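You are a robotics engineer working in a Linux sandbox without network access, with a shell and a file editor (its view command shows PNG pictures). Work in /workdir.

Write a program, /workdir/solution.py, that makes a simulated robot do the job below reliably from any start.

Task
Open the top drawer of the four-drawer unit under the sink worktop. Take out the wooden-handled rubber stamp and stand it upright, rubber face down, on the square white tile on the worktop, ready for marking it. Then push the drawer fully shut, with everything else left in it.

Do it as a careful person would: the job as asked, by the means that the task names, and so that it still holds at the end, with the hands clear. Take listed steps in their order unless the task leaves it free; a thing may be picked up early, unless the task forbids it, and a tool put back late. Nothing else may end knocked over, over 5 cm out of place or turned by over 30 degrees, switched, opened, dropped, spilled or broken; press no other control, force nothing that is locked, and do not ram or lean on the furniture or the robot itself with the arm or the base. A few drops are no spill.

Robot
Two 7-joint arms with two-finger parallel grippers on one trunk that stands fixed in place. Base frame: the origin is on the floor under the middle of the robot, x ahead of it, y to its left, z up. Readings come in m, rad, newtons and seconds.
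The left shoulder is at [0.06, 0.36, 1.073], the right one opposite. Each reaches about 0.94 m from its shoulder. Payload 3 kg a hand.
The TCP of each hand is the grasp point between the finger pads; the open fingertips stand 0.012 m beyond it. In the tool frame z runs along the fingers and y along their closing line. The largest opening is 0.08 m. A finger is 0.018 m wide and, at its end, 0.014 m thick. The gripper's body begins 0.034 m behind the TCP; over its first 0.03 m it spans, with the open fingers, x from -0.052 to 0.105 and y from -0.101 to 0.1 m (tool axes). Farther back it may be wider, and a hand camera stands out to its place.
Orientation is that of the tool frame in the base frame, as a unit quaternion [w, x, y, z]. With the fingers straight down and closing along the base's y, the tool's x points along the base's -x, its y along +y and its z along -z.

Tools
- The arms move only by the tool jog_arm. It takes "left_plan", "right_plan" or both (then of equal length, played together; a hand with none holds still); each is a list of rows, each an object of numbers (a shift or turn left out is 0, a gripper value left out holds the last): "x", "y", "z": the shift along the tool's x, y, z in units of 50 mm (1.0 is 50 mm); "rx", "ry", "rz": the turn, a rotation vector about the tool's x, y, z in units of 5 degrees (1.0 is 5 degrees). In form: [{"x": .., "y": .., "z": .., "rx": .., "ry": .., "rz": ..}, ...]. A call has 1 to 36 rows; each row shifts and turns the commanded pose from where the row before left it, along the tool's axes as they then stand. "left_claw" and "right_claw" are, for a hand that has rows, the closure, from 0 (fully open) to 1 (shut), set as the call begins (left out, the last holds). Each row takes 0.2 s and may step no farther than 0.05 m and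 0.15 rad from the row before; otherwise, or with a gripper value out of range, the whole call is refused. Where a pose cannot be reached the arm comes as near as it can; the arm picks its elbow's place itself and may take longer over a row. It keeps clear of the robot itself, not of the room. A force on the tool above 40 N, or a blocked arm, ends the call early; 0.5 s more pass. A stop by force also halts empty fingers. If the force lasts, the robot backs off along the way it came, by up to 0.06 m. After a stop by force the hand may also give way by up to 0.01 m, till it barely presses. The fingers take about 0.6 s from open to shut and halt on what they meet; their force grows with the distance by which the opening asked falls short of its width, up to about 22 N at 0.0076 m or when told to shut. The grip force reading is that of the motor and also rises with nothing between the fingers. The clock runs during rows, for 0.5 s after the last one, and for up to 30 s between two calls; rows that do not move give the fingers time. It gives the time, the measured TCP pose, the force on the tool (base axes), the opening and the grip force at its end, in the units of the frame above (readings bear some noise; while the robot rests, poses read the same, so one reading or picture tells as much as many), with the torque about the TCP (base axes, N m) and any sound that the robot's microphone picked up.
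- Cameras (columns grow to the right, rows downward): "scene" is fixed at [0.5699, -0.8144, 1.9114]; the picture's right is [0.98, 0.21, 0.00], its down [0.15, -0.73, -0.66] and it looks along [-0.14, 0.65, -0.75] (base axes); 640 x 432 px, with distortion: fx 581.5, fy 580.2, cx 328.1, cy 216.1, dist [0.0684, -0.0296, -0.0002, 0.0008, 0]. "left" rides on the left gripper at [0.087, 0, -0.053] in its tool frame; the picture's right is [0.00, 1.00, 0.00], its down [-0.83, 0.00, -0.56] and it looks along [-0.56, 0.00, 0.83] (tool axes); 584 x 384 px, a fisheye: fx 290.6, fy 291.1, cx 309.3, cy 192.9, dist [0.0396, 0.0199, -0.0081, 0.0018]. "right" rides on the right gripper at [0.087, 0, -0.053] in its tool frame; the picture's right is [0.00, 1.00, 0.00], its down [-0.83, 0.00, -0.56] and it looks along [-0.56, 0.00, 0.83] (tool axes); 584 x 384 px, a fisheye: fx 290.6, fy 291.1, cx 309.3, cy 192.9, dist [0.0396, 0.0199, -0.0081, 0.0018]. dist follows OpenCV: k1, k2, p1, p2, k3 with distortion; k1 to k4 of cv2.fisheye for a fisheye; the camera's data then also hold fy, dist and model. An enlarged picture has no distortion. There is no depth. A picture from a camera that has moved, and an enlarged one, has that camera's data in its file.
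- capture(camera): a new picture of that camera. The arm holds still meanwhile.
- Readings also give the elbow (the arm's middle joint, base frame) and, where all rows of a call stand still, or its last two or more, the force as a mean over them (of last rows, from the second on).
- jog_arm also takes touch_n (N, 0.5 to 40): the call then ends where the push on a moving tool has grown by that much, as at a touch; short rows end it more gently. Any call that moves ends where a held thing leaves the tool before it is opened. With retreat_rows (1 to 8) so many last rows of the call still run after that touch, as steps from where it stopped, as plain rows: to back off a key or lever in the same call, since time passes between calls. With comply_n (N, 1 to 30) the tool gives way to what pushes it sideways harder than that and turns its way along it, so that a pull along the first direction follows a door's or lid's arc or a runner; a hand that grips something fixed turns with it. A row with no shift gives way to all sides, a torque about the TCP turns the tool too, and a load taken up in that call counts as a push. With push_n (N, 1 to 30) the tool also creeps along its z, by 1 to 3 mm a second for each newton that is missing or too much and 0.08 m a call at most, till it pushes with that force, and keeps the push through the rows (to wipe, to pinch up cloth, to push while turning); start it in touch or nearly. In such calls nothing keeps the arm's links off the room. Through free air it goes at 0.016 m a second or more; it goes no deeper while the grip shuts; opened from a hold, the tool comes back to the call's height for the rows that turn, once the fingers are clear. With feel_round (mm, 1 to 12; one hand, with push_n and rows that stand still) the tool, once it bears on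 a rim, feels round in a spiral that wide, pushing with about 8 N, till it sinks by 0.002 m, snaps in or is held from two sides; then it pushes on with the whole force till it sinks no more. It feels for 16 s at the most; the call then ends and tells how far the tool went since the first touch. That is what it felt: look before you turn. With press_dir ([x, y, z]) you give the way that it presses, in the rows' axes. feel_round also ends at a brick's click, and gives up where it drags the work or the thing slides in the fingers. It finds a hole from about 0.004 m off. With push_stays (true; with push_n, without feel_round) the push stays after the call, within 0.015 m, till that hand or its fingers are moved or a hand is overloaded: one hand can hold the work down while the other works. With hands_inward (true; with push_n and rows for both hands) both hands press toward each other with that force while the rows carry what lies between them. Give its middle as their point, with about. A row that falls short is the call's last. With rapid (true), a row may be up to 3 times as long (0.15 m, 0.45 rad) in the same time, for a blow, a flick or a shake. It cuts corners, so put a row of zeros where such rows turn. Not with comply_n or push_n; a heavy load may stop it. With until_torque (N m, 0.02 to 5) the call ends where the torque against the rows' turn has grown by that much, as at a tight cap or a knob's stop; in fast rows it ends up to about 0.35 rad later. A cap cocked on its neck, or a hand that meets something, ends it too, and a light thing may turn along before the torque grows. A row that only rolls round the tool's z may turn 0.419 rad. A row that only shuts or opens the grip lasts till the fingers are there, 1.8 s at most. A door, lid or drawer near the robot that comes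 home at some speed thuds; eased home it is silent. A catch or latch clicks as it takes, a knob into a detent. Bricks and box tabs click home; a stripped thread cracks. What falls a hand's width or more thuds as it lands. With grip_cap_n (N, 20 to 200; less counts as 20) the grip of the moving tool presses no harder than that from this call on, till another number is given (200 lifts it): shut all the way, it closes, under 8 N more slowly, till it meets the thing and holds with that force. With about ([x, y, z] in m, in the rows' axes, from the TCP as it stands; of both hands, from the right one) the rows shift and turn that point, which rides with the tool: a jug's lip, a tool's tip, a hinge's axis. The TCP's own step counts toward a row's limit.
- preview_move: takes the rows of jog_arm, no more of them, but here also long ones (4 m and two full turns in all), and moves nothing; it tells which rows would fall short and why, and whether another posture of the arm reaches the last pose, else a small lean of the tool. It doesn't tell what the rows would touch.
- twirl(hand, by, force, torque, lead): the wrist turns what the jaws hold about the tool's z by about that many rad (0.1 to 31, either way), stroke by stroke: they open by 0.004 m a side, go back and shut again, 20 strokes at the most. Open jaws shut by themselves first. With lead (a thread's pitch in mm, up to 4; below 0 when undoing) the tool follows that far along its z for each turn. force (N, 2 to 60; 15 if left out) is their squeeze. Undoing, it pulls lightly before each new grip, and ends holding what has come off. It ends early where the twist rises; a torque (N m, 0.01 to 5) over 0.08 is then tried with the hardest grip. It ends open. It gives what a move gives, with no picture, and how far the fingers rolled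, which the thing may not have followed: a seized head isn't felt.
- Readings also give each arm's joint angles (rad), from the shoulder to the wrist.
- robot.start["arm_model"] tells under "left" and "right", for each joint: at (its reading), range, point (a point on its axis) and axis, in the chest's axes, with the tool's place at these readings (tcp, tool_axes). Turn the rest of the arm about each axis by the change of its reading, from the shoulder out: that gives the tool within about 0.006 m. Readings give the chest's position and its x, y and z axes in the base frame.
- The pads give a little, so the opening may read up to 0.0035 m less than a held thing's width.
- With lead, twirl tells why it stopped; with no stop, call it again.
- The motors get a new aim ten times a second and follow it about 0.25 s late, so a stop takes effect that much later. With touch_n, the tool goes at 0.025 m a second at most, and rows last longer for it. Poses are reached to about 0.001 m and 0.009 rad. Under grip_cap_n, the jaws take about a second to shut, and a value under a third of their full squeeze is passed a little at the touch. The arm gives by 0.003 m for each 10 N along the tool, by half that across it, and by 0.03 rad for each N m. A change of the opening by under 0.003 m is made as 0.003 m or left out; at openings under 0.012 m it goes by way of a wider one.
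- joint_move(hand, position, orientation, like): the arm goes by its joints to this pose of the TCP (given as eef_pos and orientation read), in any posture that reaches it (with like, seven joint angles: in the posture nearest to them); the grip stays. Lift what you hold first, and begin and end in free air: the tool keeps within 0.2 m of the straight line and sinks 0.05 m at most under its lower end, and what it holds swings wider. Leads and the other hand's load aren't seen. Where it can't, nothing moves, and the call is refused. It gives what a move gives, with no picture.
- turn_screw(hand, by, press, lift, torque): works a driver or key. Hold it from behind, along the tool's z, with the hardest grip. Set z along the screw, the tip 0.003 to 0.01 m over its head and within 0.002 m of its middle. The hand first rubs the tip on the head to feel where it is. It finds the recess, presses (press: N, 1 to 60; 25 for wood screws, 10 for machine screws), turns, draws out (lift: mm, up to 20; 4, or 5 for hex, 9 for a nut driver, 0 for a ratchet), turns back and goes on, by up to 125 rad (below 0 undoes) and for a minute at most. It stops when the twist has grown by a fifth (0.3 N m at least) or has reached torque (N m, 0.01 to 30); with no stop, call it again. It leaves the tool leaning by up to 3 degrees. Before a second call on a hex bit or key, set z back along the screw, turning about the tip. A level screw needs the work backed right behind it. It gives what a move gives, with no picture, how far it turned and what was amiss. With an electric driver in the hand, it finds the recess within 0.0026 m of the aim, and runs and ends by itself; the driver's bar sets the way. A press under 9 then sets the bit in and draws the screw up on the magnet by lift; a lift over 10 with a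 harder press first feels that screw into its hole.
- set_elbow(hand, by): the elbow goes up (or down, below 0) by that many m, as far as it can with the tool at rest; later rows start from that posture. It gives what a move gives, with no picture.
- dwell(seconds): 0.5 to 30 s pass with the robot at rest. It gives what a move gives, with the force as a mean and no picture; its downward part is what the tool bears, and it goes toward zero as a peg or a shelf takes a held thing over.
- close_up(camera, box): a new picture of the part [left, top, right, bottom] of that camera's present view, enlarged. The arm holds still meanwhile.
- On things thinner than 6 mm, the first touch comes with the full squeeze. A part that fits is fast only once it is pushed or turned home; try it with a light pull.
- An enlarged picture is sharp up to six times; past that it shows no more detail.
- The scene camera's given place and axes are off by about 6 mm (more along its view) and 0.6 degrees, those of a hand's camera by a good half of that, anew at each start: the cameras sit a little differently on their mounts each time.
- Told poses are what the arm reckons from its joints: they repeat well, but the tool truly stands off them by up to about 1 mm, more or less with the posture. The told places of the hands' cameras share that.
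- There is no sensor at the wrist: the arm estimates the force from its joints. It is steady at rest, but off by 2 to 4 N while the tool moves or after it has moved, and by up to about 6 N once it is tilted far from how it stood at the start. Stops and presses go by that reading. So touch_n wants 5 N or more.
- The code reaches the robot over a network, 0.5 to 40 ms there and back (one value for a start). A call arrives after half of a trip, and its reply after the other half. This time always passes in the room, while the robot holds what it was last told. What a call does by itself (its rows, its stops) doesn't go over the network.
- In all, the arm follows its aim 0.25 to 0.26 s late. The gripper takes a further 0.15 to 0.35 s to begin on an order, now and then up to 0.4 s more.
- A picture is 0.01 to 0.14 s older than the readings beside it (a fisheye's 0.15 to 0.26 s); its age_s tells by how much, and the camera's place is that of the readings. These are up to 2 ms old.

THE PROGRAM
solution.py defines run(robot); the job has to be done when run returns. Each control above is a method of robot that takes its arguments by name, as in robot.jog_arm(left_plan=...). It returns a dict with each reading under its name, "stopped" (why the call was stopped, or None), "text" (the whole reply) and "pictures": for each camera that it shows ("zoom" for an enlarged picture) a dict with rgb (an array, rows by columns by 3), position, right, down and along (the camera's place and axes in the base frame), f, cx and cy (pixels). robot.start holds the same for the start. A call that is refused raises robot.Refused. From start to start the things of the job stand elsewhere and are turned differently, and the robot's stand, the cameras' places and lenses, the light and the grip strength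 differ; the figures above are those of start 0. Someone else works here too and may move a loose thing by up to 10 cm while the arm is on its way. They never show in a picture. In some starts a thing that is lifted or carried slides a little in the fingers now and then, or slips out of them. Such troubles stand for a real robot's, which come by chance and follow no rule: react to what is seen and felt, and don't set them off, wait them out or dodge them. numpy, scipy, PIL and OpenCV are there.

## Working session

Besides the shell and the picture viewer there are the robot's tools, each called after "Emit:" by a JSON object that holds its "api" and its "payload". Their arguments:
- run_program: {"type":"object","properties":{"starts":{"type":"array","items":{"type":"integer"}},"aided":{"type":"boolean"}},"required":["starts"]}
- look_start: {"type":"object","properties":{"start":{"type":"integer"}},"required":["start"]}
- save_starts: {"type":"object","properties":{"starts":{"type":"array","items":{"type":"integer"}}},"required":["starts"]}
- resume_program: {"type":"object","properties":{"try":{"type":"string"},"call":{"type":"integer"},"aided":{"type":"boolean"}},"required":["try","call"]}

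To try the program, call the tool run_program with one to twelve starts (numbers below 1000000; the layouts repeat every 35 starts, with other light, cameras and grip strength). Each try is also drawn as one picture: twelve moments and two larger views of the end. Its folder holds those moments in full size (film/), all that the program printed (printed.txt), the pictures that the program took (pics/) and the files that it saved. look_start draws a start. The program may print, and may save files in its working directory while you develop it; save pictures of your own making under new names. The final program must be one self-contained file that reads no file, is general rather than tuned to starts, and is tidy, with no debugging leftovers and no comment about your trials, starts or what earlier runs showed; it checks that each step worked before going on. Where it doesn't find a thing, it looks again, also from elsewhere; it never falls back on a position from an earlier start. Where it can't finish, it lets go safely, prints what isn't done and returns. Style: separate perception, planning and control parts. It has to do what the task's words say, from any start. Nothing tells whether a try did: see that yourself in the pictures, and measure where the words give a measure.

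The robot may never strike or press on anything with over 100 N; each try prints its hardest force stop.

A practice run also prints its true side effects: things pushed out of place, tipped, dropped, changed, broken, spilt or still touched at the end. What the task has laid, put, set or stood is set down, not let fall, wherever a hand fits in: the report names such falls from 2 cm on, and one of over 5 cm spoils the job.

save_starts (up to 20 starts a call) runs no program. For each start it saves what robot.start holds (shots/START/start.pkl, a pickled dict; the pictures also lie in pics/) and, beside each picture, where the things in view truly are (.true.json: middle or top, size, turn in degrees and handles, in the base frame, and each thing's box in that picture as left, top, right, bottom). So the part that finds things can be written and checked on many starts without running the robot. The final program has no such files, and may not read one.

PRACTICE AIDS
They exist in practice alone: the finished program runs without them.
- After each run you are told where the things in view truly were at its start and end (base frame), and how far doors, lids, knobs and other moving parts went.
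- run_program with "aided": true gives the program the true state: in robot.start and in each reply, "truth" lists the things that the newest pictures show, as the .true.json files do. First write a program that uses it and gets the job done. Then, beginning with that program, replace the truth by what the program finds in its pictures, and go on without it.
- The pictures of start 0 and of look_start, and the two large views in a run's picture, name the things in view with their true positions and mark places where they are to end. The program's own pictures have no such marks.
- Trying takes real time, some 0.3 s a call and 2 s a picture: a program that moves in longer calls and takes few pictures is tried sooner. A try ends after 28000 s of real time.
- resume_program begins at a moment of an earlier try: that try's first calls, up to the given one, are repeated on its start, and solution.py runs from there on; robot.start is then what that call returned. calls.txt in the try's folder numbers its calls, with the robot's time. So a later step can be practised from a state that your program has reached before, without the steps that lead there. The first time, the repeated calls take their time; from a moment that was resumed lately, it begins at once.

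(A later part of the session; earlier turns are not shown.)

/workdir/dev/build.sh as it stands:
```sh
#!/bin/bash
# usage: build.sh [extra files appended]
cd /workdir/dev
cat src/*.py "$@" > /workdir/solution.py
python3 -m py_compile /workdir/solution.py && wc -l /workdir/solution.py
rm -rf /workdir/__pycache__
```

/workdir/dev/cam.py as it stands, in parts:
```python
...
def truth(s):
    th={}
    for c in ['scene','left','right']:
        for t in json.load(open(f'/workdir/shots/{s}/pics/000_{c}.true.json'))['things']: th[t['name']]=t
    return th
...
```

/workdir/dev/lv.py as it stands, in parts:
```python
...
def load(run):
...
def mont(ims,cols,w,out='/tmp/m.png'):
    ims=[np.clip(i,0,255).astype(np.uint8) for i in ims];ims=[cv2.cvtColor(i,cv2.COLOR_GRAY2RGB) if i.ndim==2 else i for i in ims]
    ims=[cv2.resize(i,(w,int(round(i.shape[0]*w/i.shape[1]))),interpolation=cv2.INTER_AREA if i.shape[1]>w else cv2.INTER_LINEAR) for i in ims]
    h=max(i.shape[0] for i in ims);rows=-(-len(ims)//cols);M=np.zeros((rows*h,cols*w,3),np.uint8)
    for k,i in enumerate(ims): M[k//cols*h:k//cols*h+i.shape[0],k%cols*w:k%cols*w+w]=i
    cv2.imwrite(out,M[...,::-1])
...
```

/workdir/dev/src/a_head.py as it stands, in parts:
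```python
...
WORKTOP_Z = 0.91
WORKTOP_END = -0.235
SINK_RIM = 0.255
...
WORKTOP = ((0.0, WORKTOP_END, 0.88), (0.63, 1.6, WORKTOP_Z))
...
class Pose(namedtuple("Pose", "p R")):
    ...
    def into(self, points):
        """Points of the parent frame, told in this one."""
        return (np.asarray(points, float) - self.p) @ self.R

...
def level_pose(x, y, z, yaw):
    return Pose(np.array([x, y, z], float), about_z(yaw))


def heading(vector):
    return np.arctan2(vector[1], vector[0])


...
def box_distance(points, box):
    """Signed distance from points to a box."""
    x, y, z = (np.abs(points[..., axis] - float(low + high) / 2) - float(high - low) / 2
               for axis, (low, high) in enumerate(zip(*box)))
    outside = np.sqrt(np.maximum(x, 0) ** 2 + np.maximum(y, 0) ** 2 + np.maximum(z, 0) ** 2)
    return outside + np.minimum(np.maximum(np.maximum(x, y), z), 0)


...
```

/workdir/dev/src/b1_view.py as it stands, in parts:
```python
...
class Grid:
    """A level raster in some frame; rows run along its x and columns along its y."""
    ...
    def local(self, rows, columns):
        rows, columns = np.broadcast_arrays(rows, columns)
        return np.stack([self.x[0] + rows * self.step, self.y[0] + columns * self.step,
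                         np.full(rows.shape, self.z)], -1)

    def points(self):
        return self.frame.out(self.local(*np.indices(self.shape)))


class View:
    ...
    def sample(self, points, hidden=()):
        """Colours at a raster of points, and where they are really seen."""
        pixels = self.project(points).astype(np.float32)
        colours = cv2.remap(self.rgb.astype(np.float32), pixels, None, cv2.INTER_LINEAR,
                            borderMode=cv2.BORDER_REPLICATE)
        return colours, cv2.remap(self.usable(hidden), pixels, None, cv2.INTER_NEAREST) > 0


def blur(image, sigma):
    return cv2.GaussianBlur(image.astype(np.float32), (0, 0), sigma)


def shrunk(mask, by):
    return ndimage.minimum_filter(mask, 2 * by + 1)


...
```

```bash
cd /workdir/dev && cat src/d1_driver.py src/d2_job.py
```

```text
# ======================================================================================
# Control
# ======================================================================================

class Driver:
    """The robot's calls, and its latest readings."""

    def __init__(self, robot):
        self.robot = robot
        self.readings = dict(robot.start)
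        self.mounts = {hand: np.zeros(6) for hand in HANDS}
        self.camera_on_tool = {
            hand: self.tool(hand).inverse().times(self.view(hand, robot.start["pictures"][hand]).told)
            for hand in HANDS}

    def call(self, name, **arguments):
        try:
            reply = getattr(self.robot, name)(**arguments)
        except self.robot.Refused as refusal:
            raise Failure(f"{name} was refused: {refusal}") from None
        self.readings.update(reply)
        return reply

    # ---- readings ----

    def tool(self, hand):
        turn = Rotation.from_quat(np.roll(self.readings[f"{hand}_orientation"], -1))
        return Pose(np.array(self.readings[f"{hand}_eef_pos"], float), turn.as_matrix())

    def joints(self, hand):
        return np.array(self.readings[f"{hand}_joint angles"], float)

    def gap(self, hand):
        return self.readings[f"{hand}_finger_gap"]

    def force(self, hand):
        return np.array(self.readings[f"{hand}_force"], float)

    # ---- pictures ----

    def view(self, hand, picture):
        return View(picture, self.tool(hand), self.gap(hand), self.mounts[hand])

    def shoot(self, hand, name, **arguments):
        self.call("dwell", seconds=0.5)     # a picture is older than its readings
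        picture, = self.call(name, camera=hand, **arguments)["pictures"].values()
        return self.view(hand, picture)

    def capture(self, hand):
        return self.shoot(hand, "capture")

    def close_up(self, hand, points):
        """An enlarged picture that takes in these points, as far as the camera sees them."""
        lens = self.view(hand, self.robot.start["pictures"][hand])
        lens.told = self.tool(hand).times(self.camera_on_tool[hand])
        pixels = np.clip(lens.project(points), 0, lens.size)
        half = np.clip(np.ptp(pixels, axis=0).max() / 2 + 6, 45, lens.size.min() / 2)
        middle = np.clip((pixels.min(0) + pixels.max(0)) / 2, half, lens.size - half)
        box = [int(value) for value in (*(middle - half), *(middle + half))]
        return self.shoot(hand, "close_up", box=box)

    # ---- motion ----

    def rows(self, hand, path, speed):
        """Rows of jog_arm that lead through the poses of a path at about that speed."""
        rows, last = [], self.tool(hand)
        for goal in path:
            begin = last
            length, angle = begin.apart(goal)
            count = max(1, int(np.ceil(max(length / (0.2 * speed), angle / 0.11))))
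            for share in np.arange(1, count + 1) / count:
                pose = begin.toward(goal, share)
                step = last.inverse().times(pose)
                numbers = np.r_[step.p / 0.05, np.degrees(rotation_vector(step.R)) / 5]
                rows.append(dict(zip(("x", "y", "z", "rx", "ry", "rz"), map(float, numbers))))
                last = pose
        return rows

    def in_reach(self, hand, path):
        reply = self.call("preview_move", **{f"{hand}_plan": self.rows(hand, path, 0.25)[:36]})
        return "fall short" not in reply["text"]

    def jog(self, hand, path, speed=0.15, **options):
        """Lead the tool through the poses of a path. Tells why it stopped early, or None."""
        rows = self.rows(hand, path, speed)
        for first in range(0, len(rows), 36):
            stopped = self.call("jog_arm", **{f"{hand}_plan": rows[first:first + 36]}, **options)["stopped"]
            if stopped:
                return stopped
        return None

    def check_arrival(self, hand, pose, within):
        length, angle = self.tool(hand).apart(pose)
        if length > within or angle > 0.06:
            raise Failure(f"the {hand} hand ended {1000 * length:.0f} mm and {angle:.2f} rad off its goal")

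    def move(self, hand, path, speed=0.15):
        """Like jog, through free air: the tool has to arrive, and a small miss is made good."""
        stopped = self.jog(hand, path, speed)
        if not stopped and 0.002 < self.tool(hand).apart(path[-1])[0] < 0.015:
            stopped = self.jog(hand, path[-1:], 0.04)
        if stopped:
            raise Failure(f"the {hand} hand was stopped: {stopped}")
        self.check_arrival(hand, path[-1], 0.005)

    def swing(self, hand, target):
        """Go to a target by the joints. Tells whether the robot took the order."""
        quaternion = np.roll(Rotation.from_matrix(target.pose.R).as_quat(), 1)
        try:
            reply = self.call("joint_move", hand=hand, position=target.pose.p.tolist(),
                              orientation=quaternion.tolist(), like=target.q.tolist())
        except Failure:
            return False
        if reply["stopped"]:
            raise Failure(f"the {hand} hand was stopped: {reply['stopped']}")
        self.check_arrival(hand, target.pose, 0.01)
        return True

    def set_gap(self, hand, gap, **options):
        """Open or shut the fingers and wait for them. Tells the gap that they reach."""
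        closure = float(np.clip(1 - gap / MAX_GAP, 0, 1))
        self.call("jog_arm", **{f"{hand}_plan": [{}] * 3, f"{hand}_claw": closure}, **options)
        return self.gap(hand)


class Job:
    """The steps of the job. Each looks, acts and checks, and raises Failure with the hands free."""

    OPENINGS = (0.3, 0.27, 0.24)
    # Views of the worktop from well apart: distance, azimuth off the middle one, zenith, roll.
    SURVEY = ((0.4, -0.7, 0.5, 0.6), (0.42, 0.0, 0.65, 0.0), (0.4, 0.7, 0.5, -0.6))

    def __init__(self, robot):
        self.driver = Driver(robot)
        self.planner = Planner(robot.start, self.driver)
        self.overviews = [self.driver.view(hand, robot.start["pictures"][hand]) for hand in HANDS]
        self.setbacks = 0           # failed attempts at the present step
        self.handle_bias = None     # what the pictures tell of the shut drawer's opening
        self.tile = None
        self.stamp = None           # where it was last seen or left

    @property
    def room(self):
        return self.planner.room

    def attempt(self, step, tries):
        """Do a step, anew after each failure. Tells whether it worked."""
        for self.setbacks in range(tries):
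            try:
                step()
                return True
            except Failure as failure:
                print(f"Setback: {failure}.")
        return False

    def options(self, ranked):
        """The best few of some ranked options, beginning with another one after each setback."""
        ranked = list(itertools.islice(ranked, 3 * self.setbacks + 8))
        skipped = min(3 * max(self.setbacks - 1, 0), len(ranked) // 2)
        return ranked[skipped:] + ranked[:skipped]

    # ---- moves through free air ----

    def park(self, hand):
        if self.driver.tool(hand).apart(self.planner.parked[hand].pose)[0] > 0.02:
            if not self.travel(hand, self.planner.parked[hand]):
                raise Failure(f"the {hand} arm finds no way back")

    def travel(self, hand, target, tries=3):
        """Take an arm to a target, if there is a clear way. Tells whether it went."""
        for route in itertools.islice(self.planner.routes(hand, target), 3):
            for number, stop in enumerate(route):
                if not self.driver.swing(hand, stop):
                    break
            else:
                return True
            if number > 0:
                return tries > 1 and self.travel(hand, target, tries - 1)
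        return False

    def go(self, hand, target):
        self.park(other_hand(hand))
        return self.travel(hand, target)

    def aim(self, hand, point, *wish):
        """Bring a hand's camera to look at a point. Tells whether it got there."""
        return any(self.go(hand, target) for target in itertools.islice(self.planner.looks(hand, point, *wish), 6))

    def views_of(self, middle, size, zenith, asides=(0.0, 0.7, -0.7), distance=0.36):
        """Enlarged pictures of a level patch of the counter frame, from one side after another."""
        counter = self.room.counter
        point, corners = counter.out(middle), counter.out(middle + box_corners((-np.r_[size, 0] / 2, np.r_[size, 0] / 2)))
        for hand in self.planner.nearer_first(point):
            for aside in asides:
                if self.aim(hand, point, distance, heading(counter.R[:, 0]) + aside, zenith):
                    if self.driver.gap(hand) < MAX_GAP - 0.005:
                        self.driver.set_gap(hand, MAX_GAP)
                    yield self.driver.close_up(hand, corners)

    # ---- the counter ----

    def survey(self):
        """Find the counter, the tile and whatever else stands on the worktop."""
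        driver, planner = self.driver, self.planner
        for hand in HANDS:
            driver.swing(hand, planner.home(hand, (-0.3, 0.1, 0.4)[self.setbacks % 3], 0.2 + 0.1 * self.setbacks))
            self.overviews.append(driver.capture(hand))
        counter = find_counter(self.overviews)
        if counter is None:
            raise Failure("the worktop's corner is not in sight")
        planner.room = Room(counter)
        middle = counter.out([0.15, -0.03, WORKTOP_Z])
        corners = counter.out(box_corners(((-0.03, -0.26, WORKTOP_Z), (0.44, 0.25, WORKTOP_Z))))
        views = []
        for hand in HANDS:
            azimuth = (planner.bearing(hand, middle) + heading(counter.R[:, 0])) / 2 + 0.15 * self.setbacks
            for distance, aside, zenith, roll in self.SURVEY:
                if self.aim(hand, middle, distance, azimuth + aside, zenith, roll):
                    views.append(driver.close_up(hand, corners))
        counter = refine_counter(views, counter) if len(views) >= 3 else None
        if counter is None:
            raise Failure("the worktop's edges are not clear in the pictures")
        self.tile = find_tile(views, counter, *TILE_RANGES)
        if self.tile is None:
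            raise Failure("the tile is not in sight")
        planner.room = Room(counter, 0.0, Clutter(views, counter))

    # ---- the drawer ----

    def measure_opening(self):
        """See how far the drawer is out."""
        room = self.room
        abouts = sorted(np.arange(0.0, 0.45, 0.09), key=lambda about: abs(about - room.opening))
        for view in self.views_of([-room.opening, 0.0, BAR_Z], (0.12, 0.36), 0.35 if room.opening < 0.1 else 0.1,
                                  (0.0, 0.4, -0.4)):
            for about in (room.opening, *abouts):
                reading = find_opening(view, room.counter, about)
                if reading is not None:
                    if self.handle_bias is None:
                        self.handle_bias = reading if abs(reading) < 0.01 else 0.0
                    room.opening = max(reading - self.handle_bias, 0.0)
                    return
        raise Failure("the drawer's handle is not in sight")

    def open_drawer(self):
        self.measure_opening()
        if self.room.opening < min(self.OPENINGS) - 0.02:
            self.slide_drawer(self.OPENINGS)
            self.measure_opening()
        if self.room.opening < min(self.OPENINGS) - 0.02:
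            raise Failure("the drawer did not come out far enough")

    def shut_drawer(self):
        self.measure_opening()
        self.slide_drawer((0.0,))
        self.measure_opening()
        if self.room.opening > 0.0025:
            raise Failure(f"the drawer is still {1000 * self.room.opening:.0f} mm out")

    def slide_drawer(self, lasts):
        """Take the handle and slide the drawer to one of these openings."""
        for stroke in self.options(self.planner.strokes(lasts)):
            hold = stroke.hold
            path = [pose for _, pose in self.planner.stroke_poses(hold, stroke.first, stroke.last)]
            if self.go(hold.hand, stroke.entry) and self.driver.in_reach(hold.hand, path[1:]):
                break
        else:
            raise Failure("no arm can slide the drawer")
        self.driver.set_gap(hold.hand, READY_GAP)
        self.driver.move(hold.hand, path[1:3])
        try:
            for _, end, pitched in self.planner.legs(stroke.first, stroke.last):
                self.take_handle(hold, pitched)
                self.slide_leg(hold, end, pitched)
        finally:
            self.driver.set_gap(hold.hand, READY_GAP)
            back, *rest = self.planner.handle_approach(hold, self.room.opening)[-2::-1]
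            self.driver.move(hold.hand, [back], 0.06)
            self.driver.move(hold.hand, rest)

    def take_handle(self, hold, pitched):
        driver, grip = self.driver, self.planner.handle_pose(hold, self.room.opening, pitched)
        if driver.gap(hold.hand) < 0.02:
            if driver.tool(hold.hand).apart(grip)[1] < 0.05:
                return
            driver.set_gap(hold.hand, READY_GAP)
        driver.move(hold.hand, [grip], 0.05)
        if abs(driver.set_gap(hold.hand, 0.0) - 2 * BAR_RADIUS) > 0.005:
            raise Failure("the fingers missed the handle")

    def slide_leg(self, hold, end, pitched):
        """Slide the held drawer straight to an opening. Home, it is eased in and pressed."""
        driver, planner, hand = self.driver, self.planner, hold.hand

        def slide(opening, speed, **options):
            stopped = driver.jog(hand, [planner.handle_pose(hold, opening, pitched)], speed, **options)
            pads = driver.tool(hand).out([0.0, 0.0, PAD_AHEAD])
            self.room.opening = max(-self.room.counter.into(pads)[0], 0.0)
            return stopped

        if end > 0 or self.room.opening > 0.04:
            stopped = slide(max(end, 0.03), 0.06)
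            if stopped or driver.gap(hand) < BAR_RADIUS or abs(self.room.opening - max(end, 0.03)) > 0.015:
                raise Failure(f"the drawer did not follow the hand ({stopped or 'it slipped or fell short'})")
        if end == 0:
            slide(-0.005, 0.015, touch_n=12 if self.setbacks == 0 else 30)

    # ---- finding the tile and the stamp ----

    def tile_near(self, views, stamp):
        """The tile's pose in views of its last known place, with the stamp there or over it; or None."""
        x, y, _ = self.room.counter.into(self.tile.p)
        hidden = [(stamp, box) for box in STAMP_BOXES]
        return find_tile(views, self.room.counter, (x - 0.12, x + 0.12), (y - 0.12, y + 0.12), hidden)

    def locate_tile(self, views):
        """Find the tile again: in these views, or else in new ones of the whole worktop."""
        tile = self.tile_near(views, self.stamp)
        more = self.views_of([*np.mean(TILE_RANGES, 1), WORKTOP_Z], (0.5, 0.5), 0.5, distance=0.42)
        views = []
        while tile is None:
            views.append(next(more, None))
            if views[-1] is None:
                raise Failure("the tile is not in sight")
            tile = find_tile(views, self.room.counter, *TILE_RANGES, [(self.stamp, box) for box in STAMP_BOXES])
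        self.tile = tile

    def stamp_places(self):
        """For each place where the stamp may be, the likeliest first: a source of views of it."""
        opening, places = self.room.opening, []
        if opening > 0.1:
            places.append(([(DRAWER_FRONT - opening) / 2, 0.0, DRAWER_FLOOR + 0.015], (opening - 0.05, 0.33), 0.1))
        places.append(([0.2, 0.0, WORKTOP_Z], (0.45, 0.5), 0.5))
        if self.stamp is not None and self.stamp.p[2] > WORKTOP_Z - 0.02:
            x, y, _ = self.room.counter.into(self.stamp.p)
            if x > 0:
                places.insert(0, ([x, y, WORKTOP_Z], (0.28, 0.28), 0.5))
        return [self.views_of(*place, asides=(0.35, -0.35, 0.9, -0.9)) for place in places]

    def see_stamp(self, view):
        """The stamp's pose in a view and the picture round it, if it is surely there; or None."""
        hidden = self.room.screens()
        stamp, agreement = find_stamp(view, lambda pixel: self.room.support_at(view, pixel, self.tile), hidden)
        return (stamp, StampPicture(view, stamp.out(np.mean(STAMP_BLOCK, 0)), hidden)) if agreement > 0.6 else None

    def locate_stamp(self):
        """Find the stamp in two views that agree. Tells these views, or None if it is not seen."""
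        sources = self.stamp_places()
        for patience in (2, 6):
            for source in sources:
                earlier, misses = None, 0
                for view in source:
                    seen = self.see_stamp(view)
                    if seen is None:
                        misses += 1
                        if misses >= patience:
                            break
                        continue
                    stamp = earlier and reconcile(earlier[1:], seen)
                    if stamp:
                        self.stamp = stamp
                        return [earlier[0], view]
                    earlier = (view, *seen)
        return None

    # ---- moving the stamp ----

    def stand_stamp(self):
        """Move the stamp till it is seen to stand on the tile."""
        for _ in range(4):
            views = self.locate_stamp()
            if views is None:
                self.widen_drawer()
                continue
            if self.stamp.p[2] > WORKTOP_Z - 0.02:
                self.locate_tile(views)
                if stands_on(self.stamp, self.tile):
                    return
            if not self.move_stamp():
                self.widen_drawer()
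        raise Failure("the stamp does not stand on the tile yet")

    def widen_drawer(self):
        wider = [self.room.opening + more for more in (0.1, 0.07, 0.04)]
        if self.room.opening < 0.1 or wider[-1] > self.planner.widest_opening():
            raise Failure("the stamp is out of sight or out of reach")
        self.slide_drawer(wider)
        self.measure_opening()

    def move_stamp(self):
        """Take the stamp to the tile, or to a place for a better grip. Tells whether an arm could."""
        places = [place for place in self.planner.resting_places(self.tile)
                  if np.linalg.norm(place - self.stamp.p) > 0.03][:3]
        for goal in (self.tile.p, *places):
            for pick in self.options(self.planner.transfers(self.stamp, goal)):
                hand, down = pick.hand, [self.planner.over(pick.grip, HOVER), pick.grip]
                if self.go(hand, pick.entry) and self.driver.in_reach(hand, down):
                    held = self.take_stamp(pick)
                    self.deliver(hand, held, goal)
                    return True
        return False

    def holds_stamp(self, hand):
        return 0.012 < self.driver.gap(hand) < 2 * KNOB_RADIUS + 0.004

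    def take_stamp(self, pick):
        """Look once more, grip the knob and lift. Tells the stamp's pose in the tool's frame."""
        driver, over, hand, grip = self.driver, self.planner.over, pick.hand, pick.grip
        driver.move(hand, [over(grip, HOVER)])
        try:
            view = driver.close_up(hand, self.stamp.out(box_corners(STAMP_BOXES[1], 0.035)))
            stamp = check_stamp(view, self.stamp, self.room.screens())
            if stamp is None:
                raise Failure("the stamp is no longer where it was seen")
            grip = grip.shifted(stamp.out(KNOB_HEIGHT * UP) - self.stamp.out(KNOB_HEIGHT * UP))
            self.stamp = stamp
            driver.set_gap(hand, READY_GAP)
            driver.move(hand, [over(grip, 0.035)], 0.08)
            driver.jog(hand, [grip], 0.02, touch_n=7)
            driver.check_arrival(hand, grip, 0.004)
            driver.set_gap(hand, 0.0)
            if not self.holds_stamp(hand):
                raise Failure("the fingers missed the stamp")
        except Failure:
            self.let_go(hand, pick.entry.pose.p[2])
            raise
        held = driver.tool(hand).inverse().times(stamp)
        driver.jog(hand, [grip.shifted(0.025 * UP), over(grip, HOVER), pick.entry.pose], 0.08)
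        return held

    def let_go(self, hand, level):
        """Open the fingers and rise to that height."""
        self.driver.set_gap(hand, max(READY_GAP, self.driver.gap(hand)))
        tool = self.driver.tool(hand)
        self.driver.move(hand, [self.planner.over(tool, 0.03)], 0.04)
        rise = max(level - tool.p[2], 0.03)
        self.driver.move(hand, [self.planner.over(tool, height) for height in (min(rise, HOVER), rise)])

    def carry(self, hand, held, goal):
        """Bring the held stamp to hover over a point. Tells whether the arm could."""
        for _, path in self.planner.carries(hand, self.planner.here(hand), held, goal)[:6]:
            if self.driver.in_reach(hand, [*path, path[-1].shifted(-HOVER * UP)]):
                self.driver.jog(hand, path, 0.12)
                self.stamp = self.driver.tool(hand).times(held)
                if not self.holds_stamp(hand):
                    raise Failure("the stamp slipped out of the fingers")
                self.driver.move(hand, path[-1:], 0.04)
                return True
        return False

    def deliver(self, hand, held, goal):
        """Stand the held stamp at the goal. If that is the tile, it is looked at first, and followed."""
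        origin = self.stamp.p
        try:
            if not self.holds_stamp(hand):
                raise Failure("the stamp slipped out of the fingers")
            there = self.carry(hand, held, goal)
            while there and goal is self.tile.p:
                view = self.driver.close_up(hand, goal + box_corners(((-0.15, -0.15, 0), (0.15, 0.15, 0))))
                tile = self.tile_near([view], self.stamp)
                if tile is None or np.linalg.norm(tile.p - goal) < 0.01:
                    break
                self.tile, goal = tile, tile.p
                there = self.carry(hand, held, goal)
            if not there:
                any(self.carry(hand, held, place) for place in (*self.planner.resting_places(self.tile), origin))
        finally:
            if self.holds_stamp(hand):
                self.set_down(hand, held)
            self.let_go(hand, CARRY_Z + KNOB_HEIGHT)

    def set_down(self, hand, held):
        """Lower the held stamp till it bears on what lies under it."""
        driver = self.driver
        for _ in range(4):
            tool = driver.tool(hand)
            self.stamp = tool.times(held)
            above = self.stamp.p[2] - self.room.level_under(self.stamp.p, self.tile)
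            if above < 0.004 or not self.holds_stamp(hand):
                return
            down, speed = (above - 0.02, 0.025) if above > 0.03 else (above + 0.012, 0.006)
            stopped = driver.jog(hand, [tool.shifted(-down * UP)], speed, touch_n=6)
        self.stamp = driver.tool(hand).times(held)

    def rest(self):
        for hand in HANDS:
            self.park(hand)


def run(robot):
    job = Job(robot)
    steps = (("find the counter and the tile", job.survey, 3),
             ("open the drawer", job.open_drawer, 4),
             ("stand the stamp on the tile", job.stand_stamp, 8),
             ("shut the drawer", job.shut_drawer, 4),
             ("see that the stamp still stands on the tile", job.stand_stamp, 4))
    for number, (_, step, tries) in enumerate(steps):
        if not job.attempt(step, tries):
            print("Not done: " + "; ".join(name for name, _, _ in steps[number:]) + ".")
            break
    else:
        print("The stamp stands on the tile and the drawer is shut.")
    job.attempt(job.rest, 2)
```

```bash
cd /workdir/dev && cat debug.py aided.py lv.py tr.sh t26.py t25.py t22.py t20.py; ls ../runs
```

```text
# ---- dev only ----
import pickle, time
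_run = run
def run(robot):
    np.set_printoptions(precision=3, suppress=True, linewidth=200)
    log = {'views': [], 'events': []}; J = []
    trace = open('trace.txt', 'w')
    def T(*a): print(*a, file=trace, flush=True)
    def who():
        import sys
        f = sys._getframe(2); names = []
        while f:
            if isinstance(f.f_locals.get('self'), Job): names.append(f.f_code.co_name)
            f = f.f_back
        return '/'.join(n for n in names[::-1] if n not in ('attempt', '<genexpr>', 'w'))
    init = Job.__init__
    def init2(s, r): J.append(s); init(s, r)
    Job.__init__ = init2
    call = Driver.call
    def call2(s, name, **a):
        try: r = call(s, name, **a)
        except Failure as e: T('REFUSED', name, who(), e); raise
        n = len(log['events']) + 1; log['events'].append((name, who(), r.get('truth')))
        h = a.get('hand') or a.get('camera') or ('left' if 'left_plan' in a else 'right')
        job = J[0]; c = job.room.counter if job.room else level_pose(0, 0, 0, 0)
        extra = ''
        if name == 'preview_move': extra = 'SHORT ' + ' '.join(l for l in r['text'].split('\n') if 'row' in l)[:300] if 'fall short' in r['text'] else 'ok'
        if name == 'joint_move' and np.abs(s.joints(h) - a['like']).max() > 0.15: extra = 'posture off %s' % (s.joints(h) - a['like'])
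        if name in ('capture', 'close_up'):
            v = s.view(h, r['pictures']['zoom' if name == 'close_up' else h])
            log['views'].append(dict(v.__dict__, told=tuple(v.told), tool=tuple(v.tool), hand=h, who=who(), call=n, truth=r.get('truth'),
                opening=job.room.opening if job.room else 0, stamp=job.stamp and tuple(job.stamp), tile=job.tile and tuple(job.tile)))
            extra = 'view %d' % (len(log['views']) - 1)
        snd = [l for l in r['text'].split('\n') if 'sound' in l.lower() or 'heard' in l.lower()]
        if name != 'dwell': T(n, '%.0f' % s.readings['clock'], name, h[0], who(), c.into(s.tool(h).p), 'g%.4f' % s.gap(h), 'F', np.round(s.force(h) @ c.R, 1), r.get('stopped') or '', extra, *snd)
        return r
    Driver.call = call2
    G = globals()
    def wrap(name, fmt):
        f = G[name]
        def w(*a, **k):
            DBG.clear(); r = f(*a, **k); T('   ', name, fmt(r, a), np.array(DBG[-1]) if DBG else ''); return r
        G[name] = w
    def P(p):
        if p is None: return None
        c = J[0].room.counter if J[0].room else level_pose(0, 0, 0, 0)
        return '%s base %s yaw %.1f up %.2f' % (c.into(p.p), np.round(p.p[:2], 4).tolist(), np.degrees(heading(p.R[:, 0])), p.R[2, 2])
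    wrap('find_counter', lambda r, a: P(r)); wrap('refine_counter', lambda r, a: P(r)); wrap('find_tile', lambda r, a: P(r))
    wrap('find_opening', lambda r, a: r and '%.4f' % r); wrap('find_stamp', lambda r, a: '%s %.2f' % (P(r[0]), r[1]))
    wrap('reconcile', lambda r, a: P(r)); wrap('check_stamp', lambda r, a: P(r))
    ts = Job.take_stamp
    def ts2(s, pick): T('    pick', pick.hand, pick.tilt, '%.2f' % pick.cost, 'room %.1f' % (1000 * s.planner.hand_clearance([pick.grip], READY_GAP)[0])); return ts(s, pick)
    Job.take_stamp = ts2
    th = Job.take_handle
    def th2(s, hold, p): T('    hold', tuple(hold), p); return th(s, hold, p)
    Job.take_handle = th2
    t0 = time.process_time()
    try: _run(robot)
    finally:
        job = J[0]; log['mounts'] = job.driver.mounts; log['counter'] = job.room and tuple(job.room.counter)
        log['start'] = [dict(v.__dict__, told=tuple(v.told), tool=tuple(v.tool), hand=h) for h, v in zip(HANDS, job.overviews)]
        pickle.dump(log, open('log.pkl', 'wb'))
        T('cpu %.0f' % (time.process_time() - t0), job.driver.mounts)
_run2 = run
def run(robot):
    TR = {t['name']: t for t in robot.start['truth']}
    call = Driver.call
    def call3(s, name, **a):
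        r = call(s, name, **a); s.last = name
        if name == 'jog_arm': s.h = 'left' if 'left_plan' in a else 'right'
        for t in r.get('truth') or []: TR[t['name']] = t
        return r
    Driver.call = call3
    def true_tile(): t = TR['blank tile']; return level_pose(*t['centre'][:2], TILE_Z, np.radians(t['yaw']))
    tn = Job.tile_near
    def tn2(s, views, stamp): tn(s, views, stamp); return true_tile()
    Job.tile_near = tn2
    _run2(robot)
import pickle,glob,time,sys,re
from cam import start,truth
exec(open('/workdir/solution.py').read().split('# ---- dev only')[0])
np.set_printoptions(precision=4,suppress=True,linewidth=200)
def load(run):
    log=pickle.load(open(f'/workdir/runs/{run}/log.pkl','rb'))
    def un(v):
        w=View.__new__(View);w.__dict__.update(v);w.told=Pose(*v['told']);w.tool=Pose(*v['tool']);w.mount=log['mounts'][v['hand']]
        for k in('stamp','tile'):
            if v.get(k): setattr(w,k,Pose(*v[k]))
        return w
    log['views']=[un(v) for v in log['views']];log['start']=[un(v) for v in log['start']]
    log['counter']=log['counter'] and Pose(*log['counter']);s=log['s']=int(run.split('start')[1])
    log['T']=truth(s%35);dr=log['T']['top worktop drawer'];log['true_counter']=level_pose(*dr['handles'][0][:2],0,heading(-np.array(dr['axis'])))
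    return log
def mont(ims,cols,w,out='/tmp/m.png'):
    ims=[np.clip(i,0,255).astype(np.uint8) for i in ims];ims=[cv2.cvtColor(i,cv2.COLOR_GRAY2RGB) if i.ndim==2 else i for i in ims]
    ims=[cv2.resize(i,(w,int(round(i.shape[0]*w/i.shape[1]))),interpolation=cv2.INTER_AREA if i.shape[1]>w else cv2.INTER_LINEAR) for i in ims]
    h=max(i.shape[0] for i in ims);rows=-(-len(ims)//cols);M=np.zeros((rows*h,cols*w,3),np.uint8)
    for k,i in enumerate(ims): M[k//cols*h:k//cols*h+i.shape[0],k%cols*w:k%cols*w+w]=i
    cv2.imwrite(out,M[...,::-1])
if __name__=='__main__':
    ims=[]
    for a in sys.argv[3:]:
        run,ks=a.split(':');L=load(run);ims+=[L['views'][int(k)].rgb for k in ks.split(',')]
    mont(ims,int(sys.argv[1]),int(sys.argv[2]))
#!/bin/bash
# tr.sh run from to
sed 's/stand_stamp\///; s/move_stamp\///; s/slide_drawer\///; s/\/views_of//; s/ base \[[^]]*\]//; s/; the commanded pose.*//' /workdir/runs/$1/trace.txt | tr -s ' ' | awk -v a=$2 -v b=$3 '/^[0-9]/{n=$1} n>=a&&n<=b' | cut -c1-${4:-190}
from t22 import *
ims=[];b=[]
for run in sys.argv[1:]:
    L=load(run);V=L['views'][2:8];c=L['counter'];cl=Clutter(V,c)
    g=Grid(c,(-0.02,0.63),(-0.26,0.28),WORKTOP_Z,0.002);col,seen=V[1].sample(g.points());a=np.clip(col*(.4+.6*seen[...,None]),0,255).astype(np.uint8);cv2.putText(a,run,(2,12),0,.4,(0,255,0));ims.append(a)
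    loc=g.local(*np.indices(g.shape));ix=np.round((loc[...,:2]-cl.low[:2])/cl.STEP).astype(int);h=cl.height[ix[...,0],ix[...,1]]
    m=cv2.applyColorMap(np.clip(h/0.3*255,0,255).astype(np.uint8),cv2.COLORMAP_TURBO)[...,::-1].copy()
    for x,y,r in((.318,-.163,.037),(.478,.117,.04),(.518,-.145,.055),(.118,.157,.05)): cv2.circle(m,(int((y+.26)/.002),int((x+.02)/.002)),int(r/.002),(255,255,255),1)
    b.append(m)
mont(ims+b,len(ims),250)
from t22 import *
from collections import defaultdict
R=defaultdict(list)
for name,L,views,tile,stamp in cases(RUNS[int(sys.argv[1])::2]):
    hid=[] if stamp is None else [(stamp,b) for b in STAMP_BOXES];o=[]
    for exp in ([None] if stamp is None else [tile,tile.shifted([0.04,0.03,0])]):
        r=find_tile(views,L['counter'],exp,hid);o.append('None' if r is None else '%.0f(%.2f)'%(1000*np.linalg.norm(r.p-tile.p),DBG[-1]))
    R[name.split()[1][0]].append(name.split()[0][5:]+':'+'/'.join(o))
for k in R: print(k,*R[k])
from lv import *
def cases(runs):
    for run in runs:
        L=load(run);V=L['views'];t=L['T']['blank tile'];tile=level_pose(*t['centre'][:2],TILE_Z,np.radians(t['yaw']))
        yield run[4:]+' S',L,V[2:8],tile,None
        for k,v in enumerate(V[:30]):
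            if v.who.endswith('deliver'): yield run[4:]+' H%d'%k,L,[v],tile,v.stamp
            if 'locate_stamp' in v.who and 'locate_stamp' in V[k-1].who and v.stamp is not None and abs(v.stamp.p[2]-TILE_Z)<.005 and 'locate_stamp' not in V[k-2].who:
                yield run[4:]+' P%d'%k,L,V[k-1:k+1],tile,v.stamp
RUNS=[p.split('/')[-2] for p in sorted(glob.glob('/workdir/runs/01[4-9]_*/log.pkl'))]
if __name__=='__main__':
    ims=[]
    for name,L,views,tile,stamp in cases(RUNS):
        if ' H' not in name: continue
        g=Grid(tile,(-.13,.13),(-.13,.13),0,0.001);col,seen=views[0].sample(g.points(),[(stamp,b) for b in STAMP_BOXES])
        a=np.clip(col*(.45+.55*seen[...,None]),0,255).astype(np.uint8);cv2.putText(a,name,(2,12),0,.4,(0,255,0));ims.append(a)
    mont(ims,6,260)
from lv import *
def tstamp(v):
    t=[t for t in v.truth or [] if t['name']=='rubber stamp'];return t[0] if t else None
for run in sys.argv[1:]:
    L=load(run);prev=None;c=L['counter'];out=[]
    e=L['true_counter'].inverse().times(c);out.append('%s ctr %s %.1f |'%(run[4:],(1000*e.p[:2]).round(1),np.degrees(heading(e.R[:,0]))))
    for k,v in enumerate(L['views'][:26]):
        if not('locate_stamp' in v.who or 'take_stamp' in v.who): continue
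        t=tstamp(v);room=Room(c,v.opening);hid=room.screens()
        def err(st):
            if st is None: return 'None'
            if t is None: return '?'
            d=(st.out([0,0,.037])-t['centre'])@c.R*1000;return '(%.0f,%.0f,%.0f;%.0f)'%(*d,(np.degrees(heading(st.R[:,0]))-t['yaw']+90)%180-90)
        if 'take_stamp' in v.who:
            s0=last or v.stamp;p=StampPicture(v,s0.out(np.mean(STAMP_BLOCK,0)),hid);_,f=fit_stamp([p],p.slide(s0)[1]);out.append('H%d %.2f%s'%(k,p.agreement(f),err(f)));continue
        st,ag=find_stamp(v,lambda px:room.support_at(v,px,v.tile),hid);out.append('%d:%.2f%s'%(k,ag,err(st)))
        if st is None or ag<.6: prev=None;continue
        cur=(st,StampPicture(v,st.out(np.mean(STAMP_BLOCK,0)),hid))
        if prev: last=reconcile(prev,cur);out.append('R'+err(last));prev=None
        else: prev=cur
    print(*out,flush=True)
003_start4
004_start0
004_start1
004_start10
004_start11
004_start12
004_start2
004_start3
004_start5
004_start6
004_start7
004_start8
004_start9
005_start9
006_start9
007_start9
008_start0
008_start16
008_start3
008_start9
009_start16
010_start12
010_start15
010_start16
010_start18
010_start3
010_start5
010_start6
010_start7
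011_start7
012_start18
013_start1
013_start9
014_start0
014_start13
014_start2
014_start3
014_start4
014_start5
014_start6
014_start8
015_start0
015_start10
015_start11
015_start12
015_start14
015_start15
015_start16
015_start17
015_start18
015_start7
```

```bash
cd /workdir/dev && ./build.sh && python3 lv.py 3 480 015_start0:2,3,4,5,6,7 && cat ../shots/0/*scene*.true.json | python3 -c "
import json,sys
d=json.load(sys.stdin)
for t in (d if isinstance(d,list) else d.get('things',d)): print(t)"
```

```text
1624 /workdir/solution.pycat: '../shots/0/*scene*.true.json': No such file or directory
Traceback (most recent call last):
  File "<string>", line 3, in <module>
    d=json.load(sys.stdin)
json.decoder.JSONDecodeError: Expecting value: line 1 column 1 (char 0)
```

View /tmp/m.png

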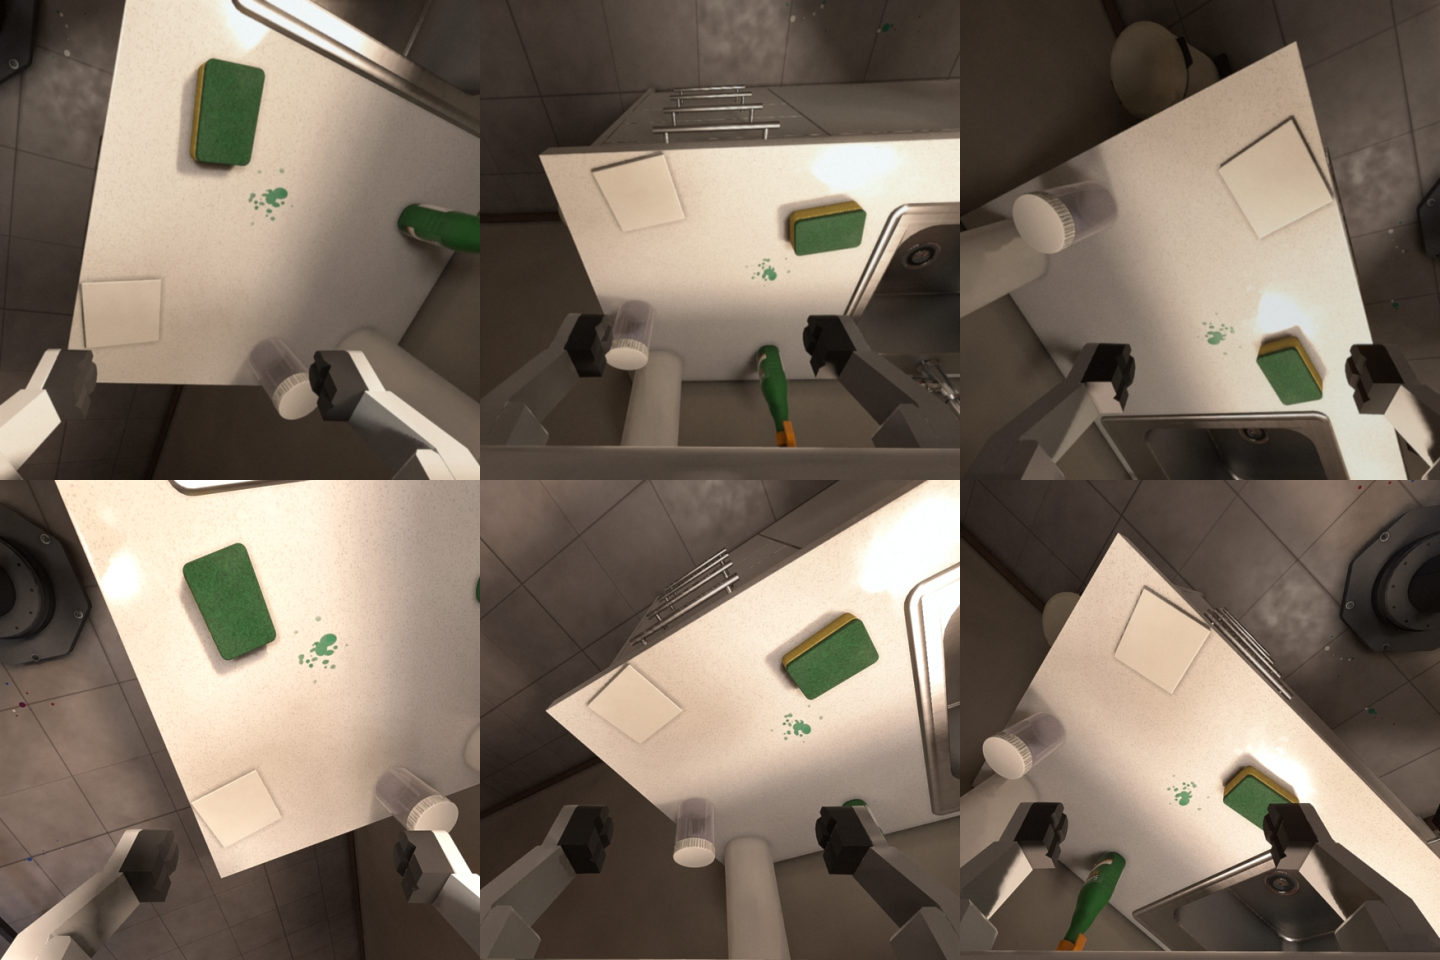

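```bash
cd /workdir/dev && cat cam.py | head -40 && cat > t27.py <<'E'
from lv import *
T=truth(0);print(list(T))
for s in range(35):
    T=truth(s);dr=T['top worktop drawer'];c=level_pose(*dr['handles'][0][:2],0,heading(-np.array(dr['axis'])))
    o=[]
    for n,t in T.items():
        if 'drawer' in n or 'door' in n: continue
        p=t.get('centre') or t.get('top')
        if p is None: continue
        l=c.into(p)
        if l[2]>.9 and l[1]<.3 and l[1]>-.25: o.append('%s %.2f,%.2f'%(n[:8],l[0],l[1]))
    print(s,*o,sep=' | ')
E
python3 t27.py
```

```text
import numpy as np, cv2, pickle, json
class Cam:
    def __init__(s,p):
        s.rgb=p.get('rgb'); s.c=np.array(p['position'],float)
        R=np.array([p['right'],p['down'],p['along']],float); u,_,v=np.linalg.svd(R); s.R=u@v
        s.fx=p['f']; s.fy=p.get('fy',p['f']); s.cx=p['cx']; s.cy=p['cy']
        s.model=p.get('model'); s.k=np.array(p.get('dist',[0]*5),float)
    def proj(s,P):
        P=np.asarray(P,float); q=(P-s.c)@s.R.T
        if s.model=='fisheye':
            r=np.hypot(q[...,0],q[...,1]); t=np.arctan2(r,q[...,2]); t2=t*t;k=s.k
            td=t*(1+t2*(k[0]+t2*(k[1]+t2*(k[2]+t2*k[3])))); a=td/np.maximum(r,1e-9)
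            x=q[...,0]*a;y=q[...,1]*a
        else:
            x=q[...,0]/q[...,2];y=q[...,1]/q[...,2]
            if s.model=='radial':
                k=s.k;r2=x*x+y*y;g=1+r2*(k[0]+r2*(k[1]+r2*k[4]))
                x,y=x*g+2*k[2]*x*y+k[3]*(r2+2*x*x),y*g+k[2]*(r2+2*y*y)+2*k[3]*x*y
        return np.stack([s.fx*x+s.cx,s.fy*y+s.cy],-1)
    def ray(s,uv):
        uv=np.asarray(uv,float);x=(uv[...,0]-s.cx)/s.fx;y=(uv[...,1]-s.cy)/s.fy;k=s.k
        if s.model=='fisheye':
            td=np.hypot(x,y);t=td.copy()
            for _ in range(12):
                t2=t*t;t=td/(1+t2*(k[0]+t2*(k[1]+t2*(k[2]+t2*k[3]))))
            a=np.sin(t)/np.maximum(td,1e-9);d=np.stack([x*a,y*a,np.cos(t)],-1)
        else:
            x0,y0=x,y
            if s.model=='radial':
                for _ in range(12):
                    r2=x*x+y*y;g=1+r2*(k[0]+r2*(k[1]+r2*k[4]));x=x0/g;y=y0/g
            d=np.stack([x,y,np.ones_like(x)],-1);d/=np.linalg.norm(d,axis=-1,keepdims=True)
        return d@s.R
    def hit(s,uv,z):
        d=s.ray(uv);return s.c+d*((z-s.c[2])/d[...,2])[...,None]
    def hitp(s,uv,p,n):
        d=s.ray(uv);return s.c+d*(((np.array(p)-s.c)@n)/(d@n))[...,None]
def start(s): return pickle.load(open(f'/workdir/shots/{s}/start.pkl','rb'))
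def truth(s):
    th={}
['top worktop drawer', 'blank tile', 'sponge', 'water spray trigger']
0 | blank ti 0.06,-0.11 | sponge 0.12,0.16 | water sp 0.45,0.12
1 | blank ti 0.19,-0.18 | storage  0.32,-0.16 | storage  0.32,-0.16 | sponge 0.12,0.16
2 | blank ti 0.17,-0.16 | storage  0.32,-0.16 | storage  0.32,-0.16 | sponge 0.12,0.16
3 | blank ti 0.04,-0.02 | sponge 0.12,0.16
4 | blank ti 0.19,-0.16 | sponge 0.12,0.16 | storage  0.32,-0.16 | storage  0.32,-0.16
5 | blank ti 0.26,0.02 | storage  0.32,-0.16 | storage  0.32,-0.16 | sponge 0.12,0.16 | water sp 0.45,0.12 | kitchen  0.52,-0.14
6 | blank ti 0.36,0.06 | sponge 0.12,0.16 | storage  0.32,-0.16 | storage  0.32,-0.16 | water sp 0.45,0.12 | water sp 0.48,0.12
7 | blank ti 0.23,-0.01 | sponge 0.12,0.16 | storage  0.32,-0.16 | storage  0.32,-0.16
8 | blank ti 0.31,0.00 | sponge 0.12,0.16 | storage  0.32,-0.16 | storage  0.32,-0.16 | water sp 0.45,0.12
9 | blank ti 0.08,-0.16 | sponge 0.12,0.16
10 | blank ti 0.10,-0.13 | sponge 0.12,0.16 | storage  0.32,-0.16 | storage  0.32,-0.16
11 | blank ti 0.10,-0.09 | sponge 0.12,0.16 | storage  0.32,-0.16 | storage  0.32,-0.16
12 | blank ti 0.24,0.15 | sponge 0.12,0.16 | water sp 0.45,0.12 | storage  0.32,-0.16
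13 | blank ti 0.29,-0.02 | sponge 0.12,0.16 | storage  0.32,-0.16 | storage  0.32,-0.16
14 | blank ti 0.26,0.10 | sponge 0.12,0.16 | storage  0.32,-0.16 | storage  0.32,-0.16
15 | blank ti 0.16,-0.01 | sponge 0.12,0.16 | water sp 0.45,0.12
16 | blank ti 0.30,0.14 | sponge 0.12,0.16
17 | blank ti 0.35,0.06 | sponge 0.12,0.16 | storage  0.32,-0.16 | storage  0.32,-0.16
18 | blank ti 0.30,-0.01 | sponge 0.12,0.16
19 | blank ti 0.07,-0.09 | sponge 0.12,0.16 | storage  0.32,-0.16 | storage  0.32,-0.16
20 | blank ti 0.06,-0.01 | sponge 0.12,0.16
21 | blank ti 0.27,0.02 | sponge 0.12,0.16 | storage  0.32,-0.16 | storage  0.32,-0.16
22 | blank ti 0.24,-0.00 | sponge 0.12,0.16 | storage  0.32,-0.16 | storage  0.32,-0.16
23 | blank ti 0.17,-0.18 | sponge 0.12,0.16 | storage  0.32,-0.16 | storage  0.32,-0.16
24 | blank ti 0.07,-0.14 | sponge 0.12,0.16 | storage  0.32,-0.16 | storage  0.32,-0.16
25 | blank ti 0.12,-0.05 | sponge 0.12,0.16
26 | blank ti 0.09,-0.02 | sponge 0.12,0.16 | storage  0.32,-0.16 | storage  0.32,-0.16
27 | blank ti 0.11,-0.07 | sponge 0.12,0.16
28 | blank ti 0.21,0.03 | sponge 0.12,0.16 | storage  0.32,-0.16 | storage  0.32,-0.16 | water sp 0.45,0.12
29 | blank ti 0.13,-0.13 | sponge 0.12,0.16
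30 | blank ti 0.20,-0.12 | sponge 0.12,0.16 | storage  0.32,-0.16 | storage  0.32,-0.16
31 | blank ti 0.25,0.11 | sponge 0.12,0.16
32 | blank ti 0.09,-0.01 | sponge 0.12,0.16
33 | blank ti 0.07,-0.02 | sponge 0.12,0.16 | water sp 0.45,0.12
34 | blank ti 0.24,0.12 | sponge 0.12,0.16
```

```bash
cd /workdir/dev && cat > t28.py <<'E'
from t22 import *
run=sys.argv[1];L=load(run);V=L['views'][2:8];c=L['counter']
grid = Grid(c, (-0.02, 0.66), (WORKTOP_END - 0.02, SINK_RIM + 0.02), WORKTOP_Z, 0.002)
A=[];B=[]
for v in V:
    colours,seen=v.sample(grid.points())
    on_top = box_distance(grid.local(*np.indices(grid.shape)), WORKTOP) < 1e-6
    seen=shrunk(seen&on_top,2)
    lg=np.log(colours+10)
    A.append(colours*(.4+.6*seen[...,None]))
    g=lg.mean(2)
    s=np.dstack(np.gradient(blur(g,1.2)));s-=blur(np.clip(s,-.02,.02),4)
    st=np.linalg.norm(s,axis=2)
    B.append(np.clip(st/0.02,0,1)*255*seen+60*~seen)
mont(A+B,6,260)
E
python3 t28.py 015_start0; cp /tmp/m.png /tmp/m1.png; python3 t28.py 014_start4
```

```text
(no output)
```

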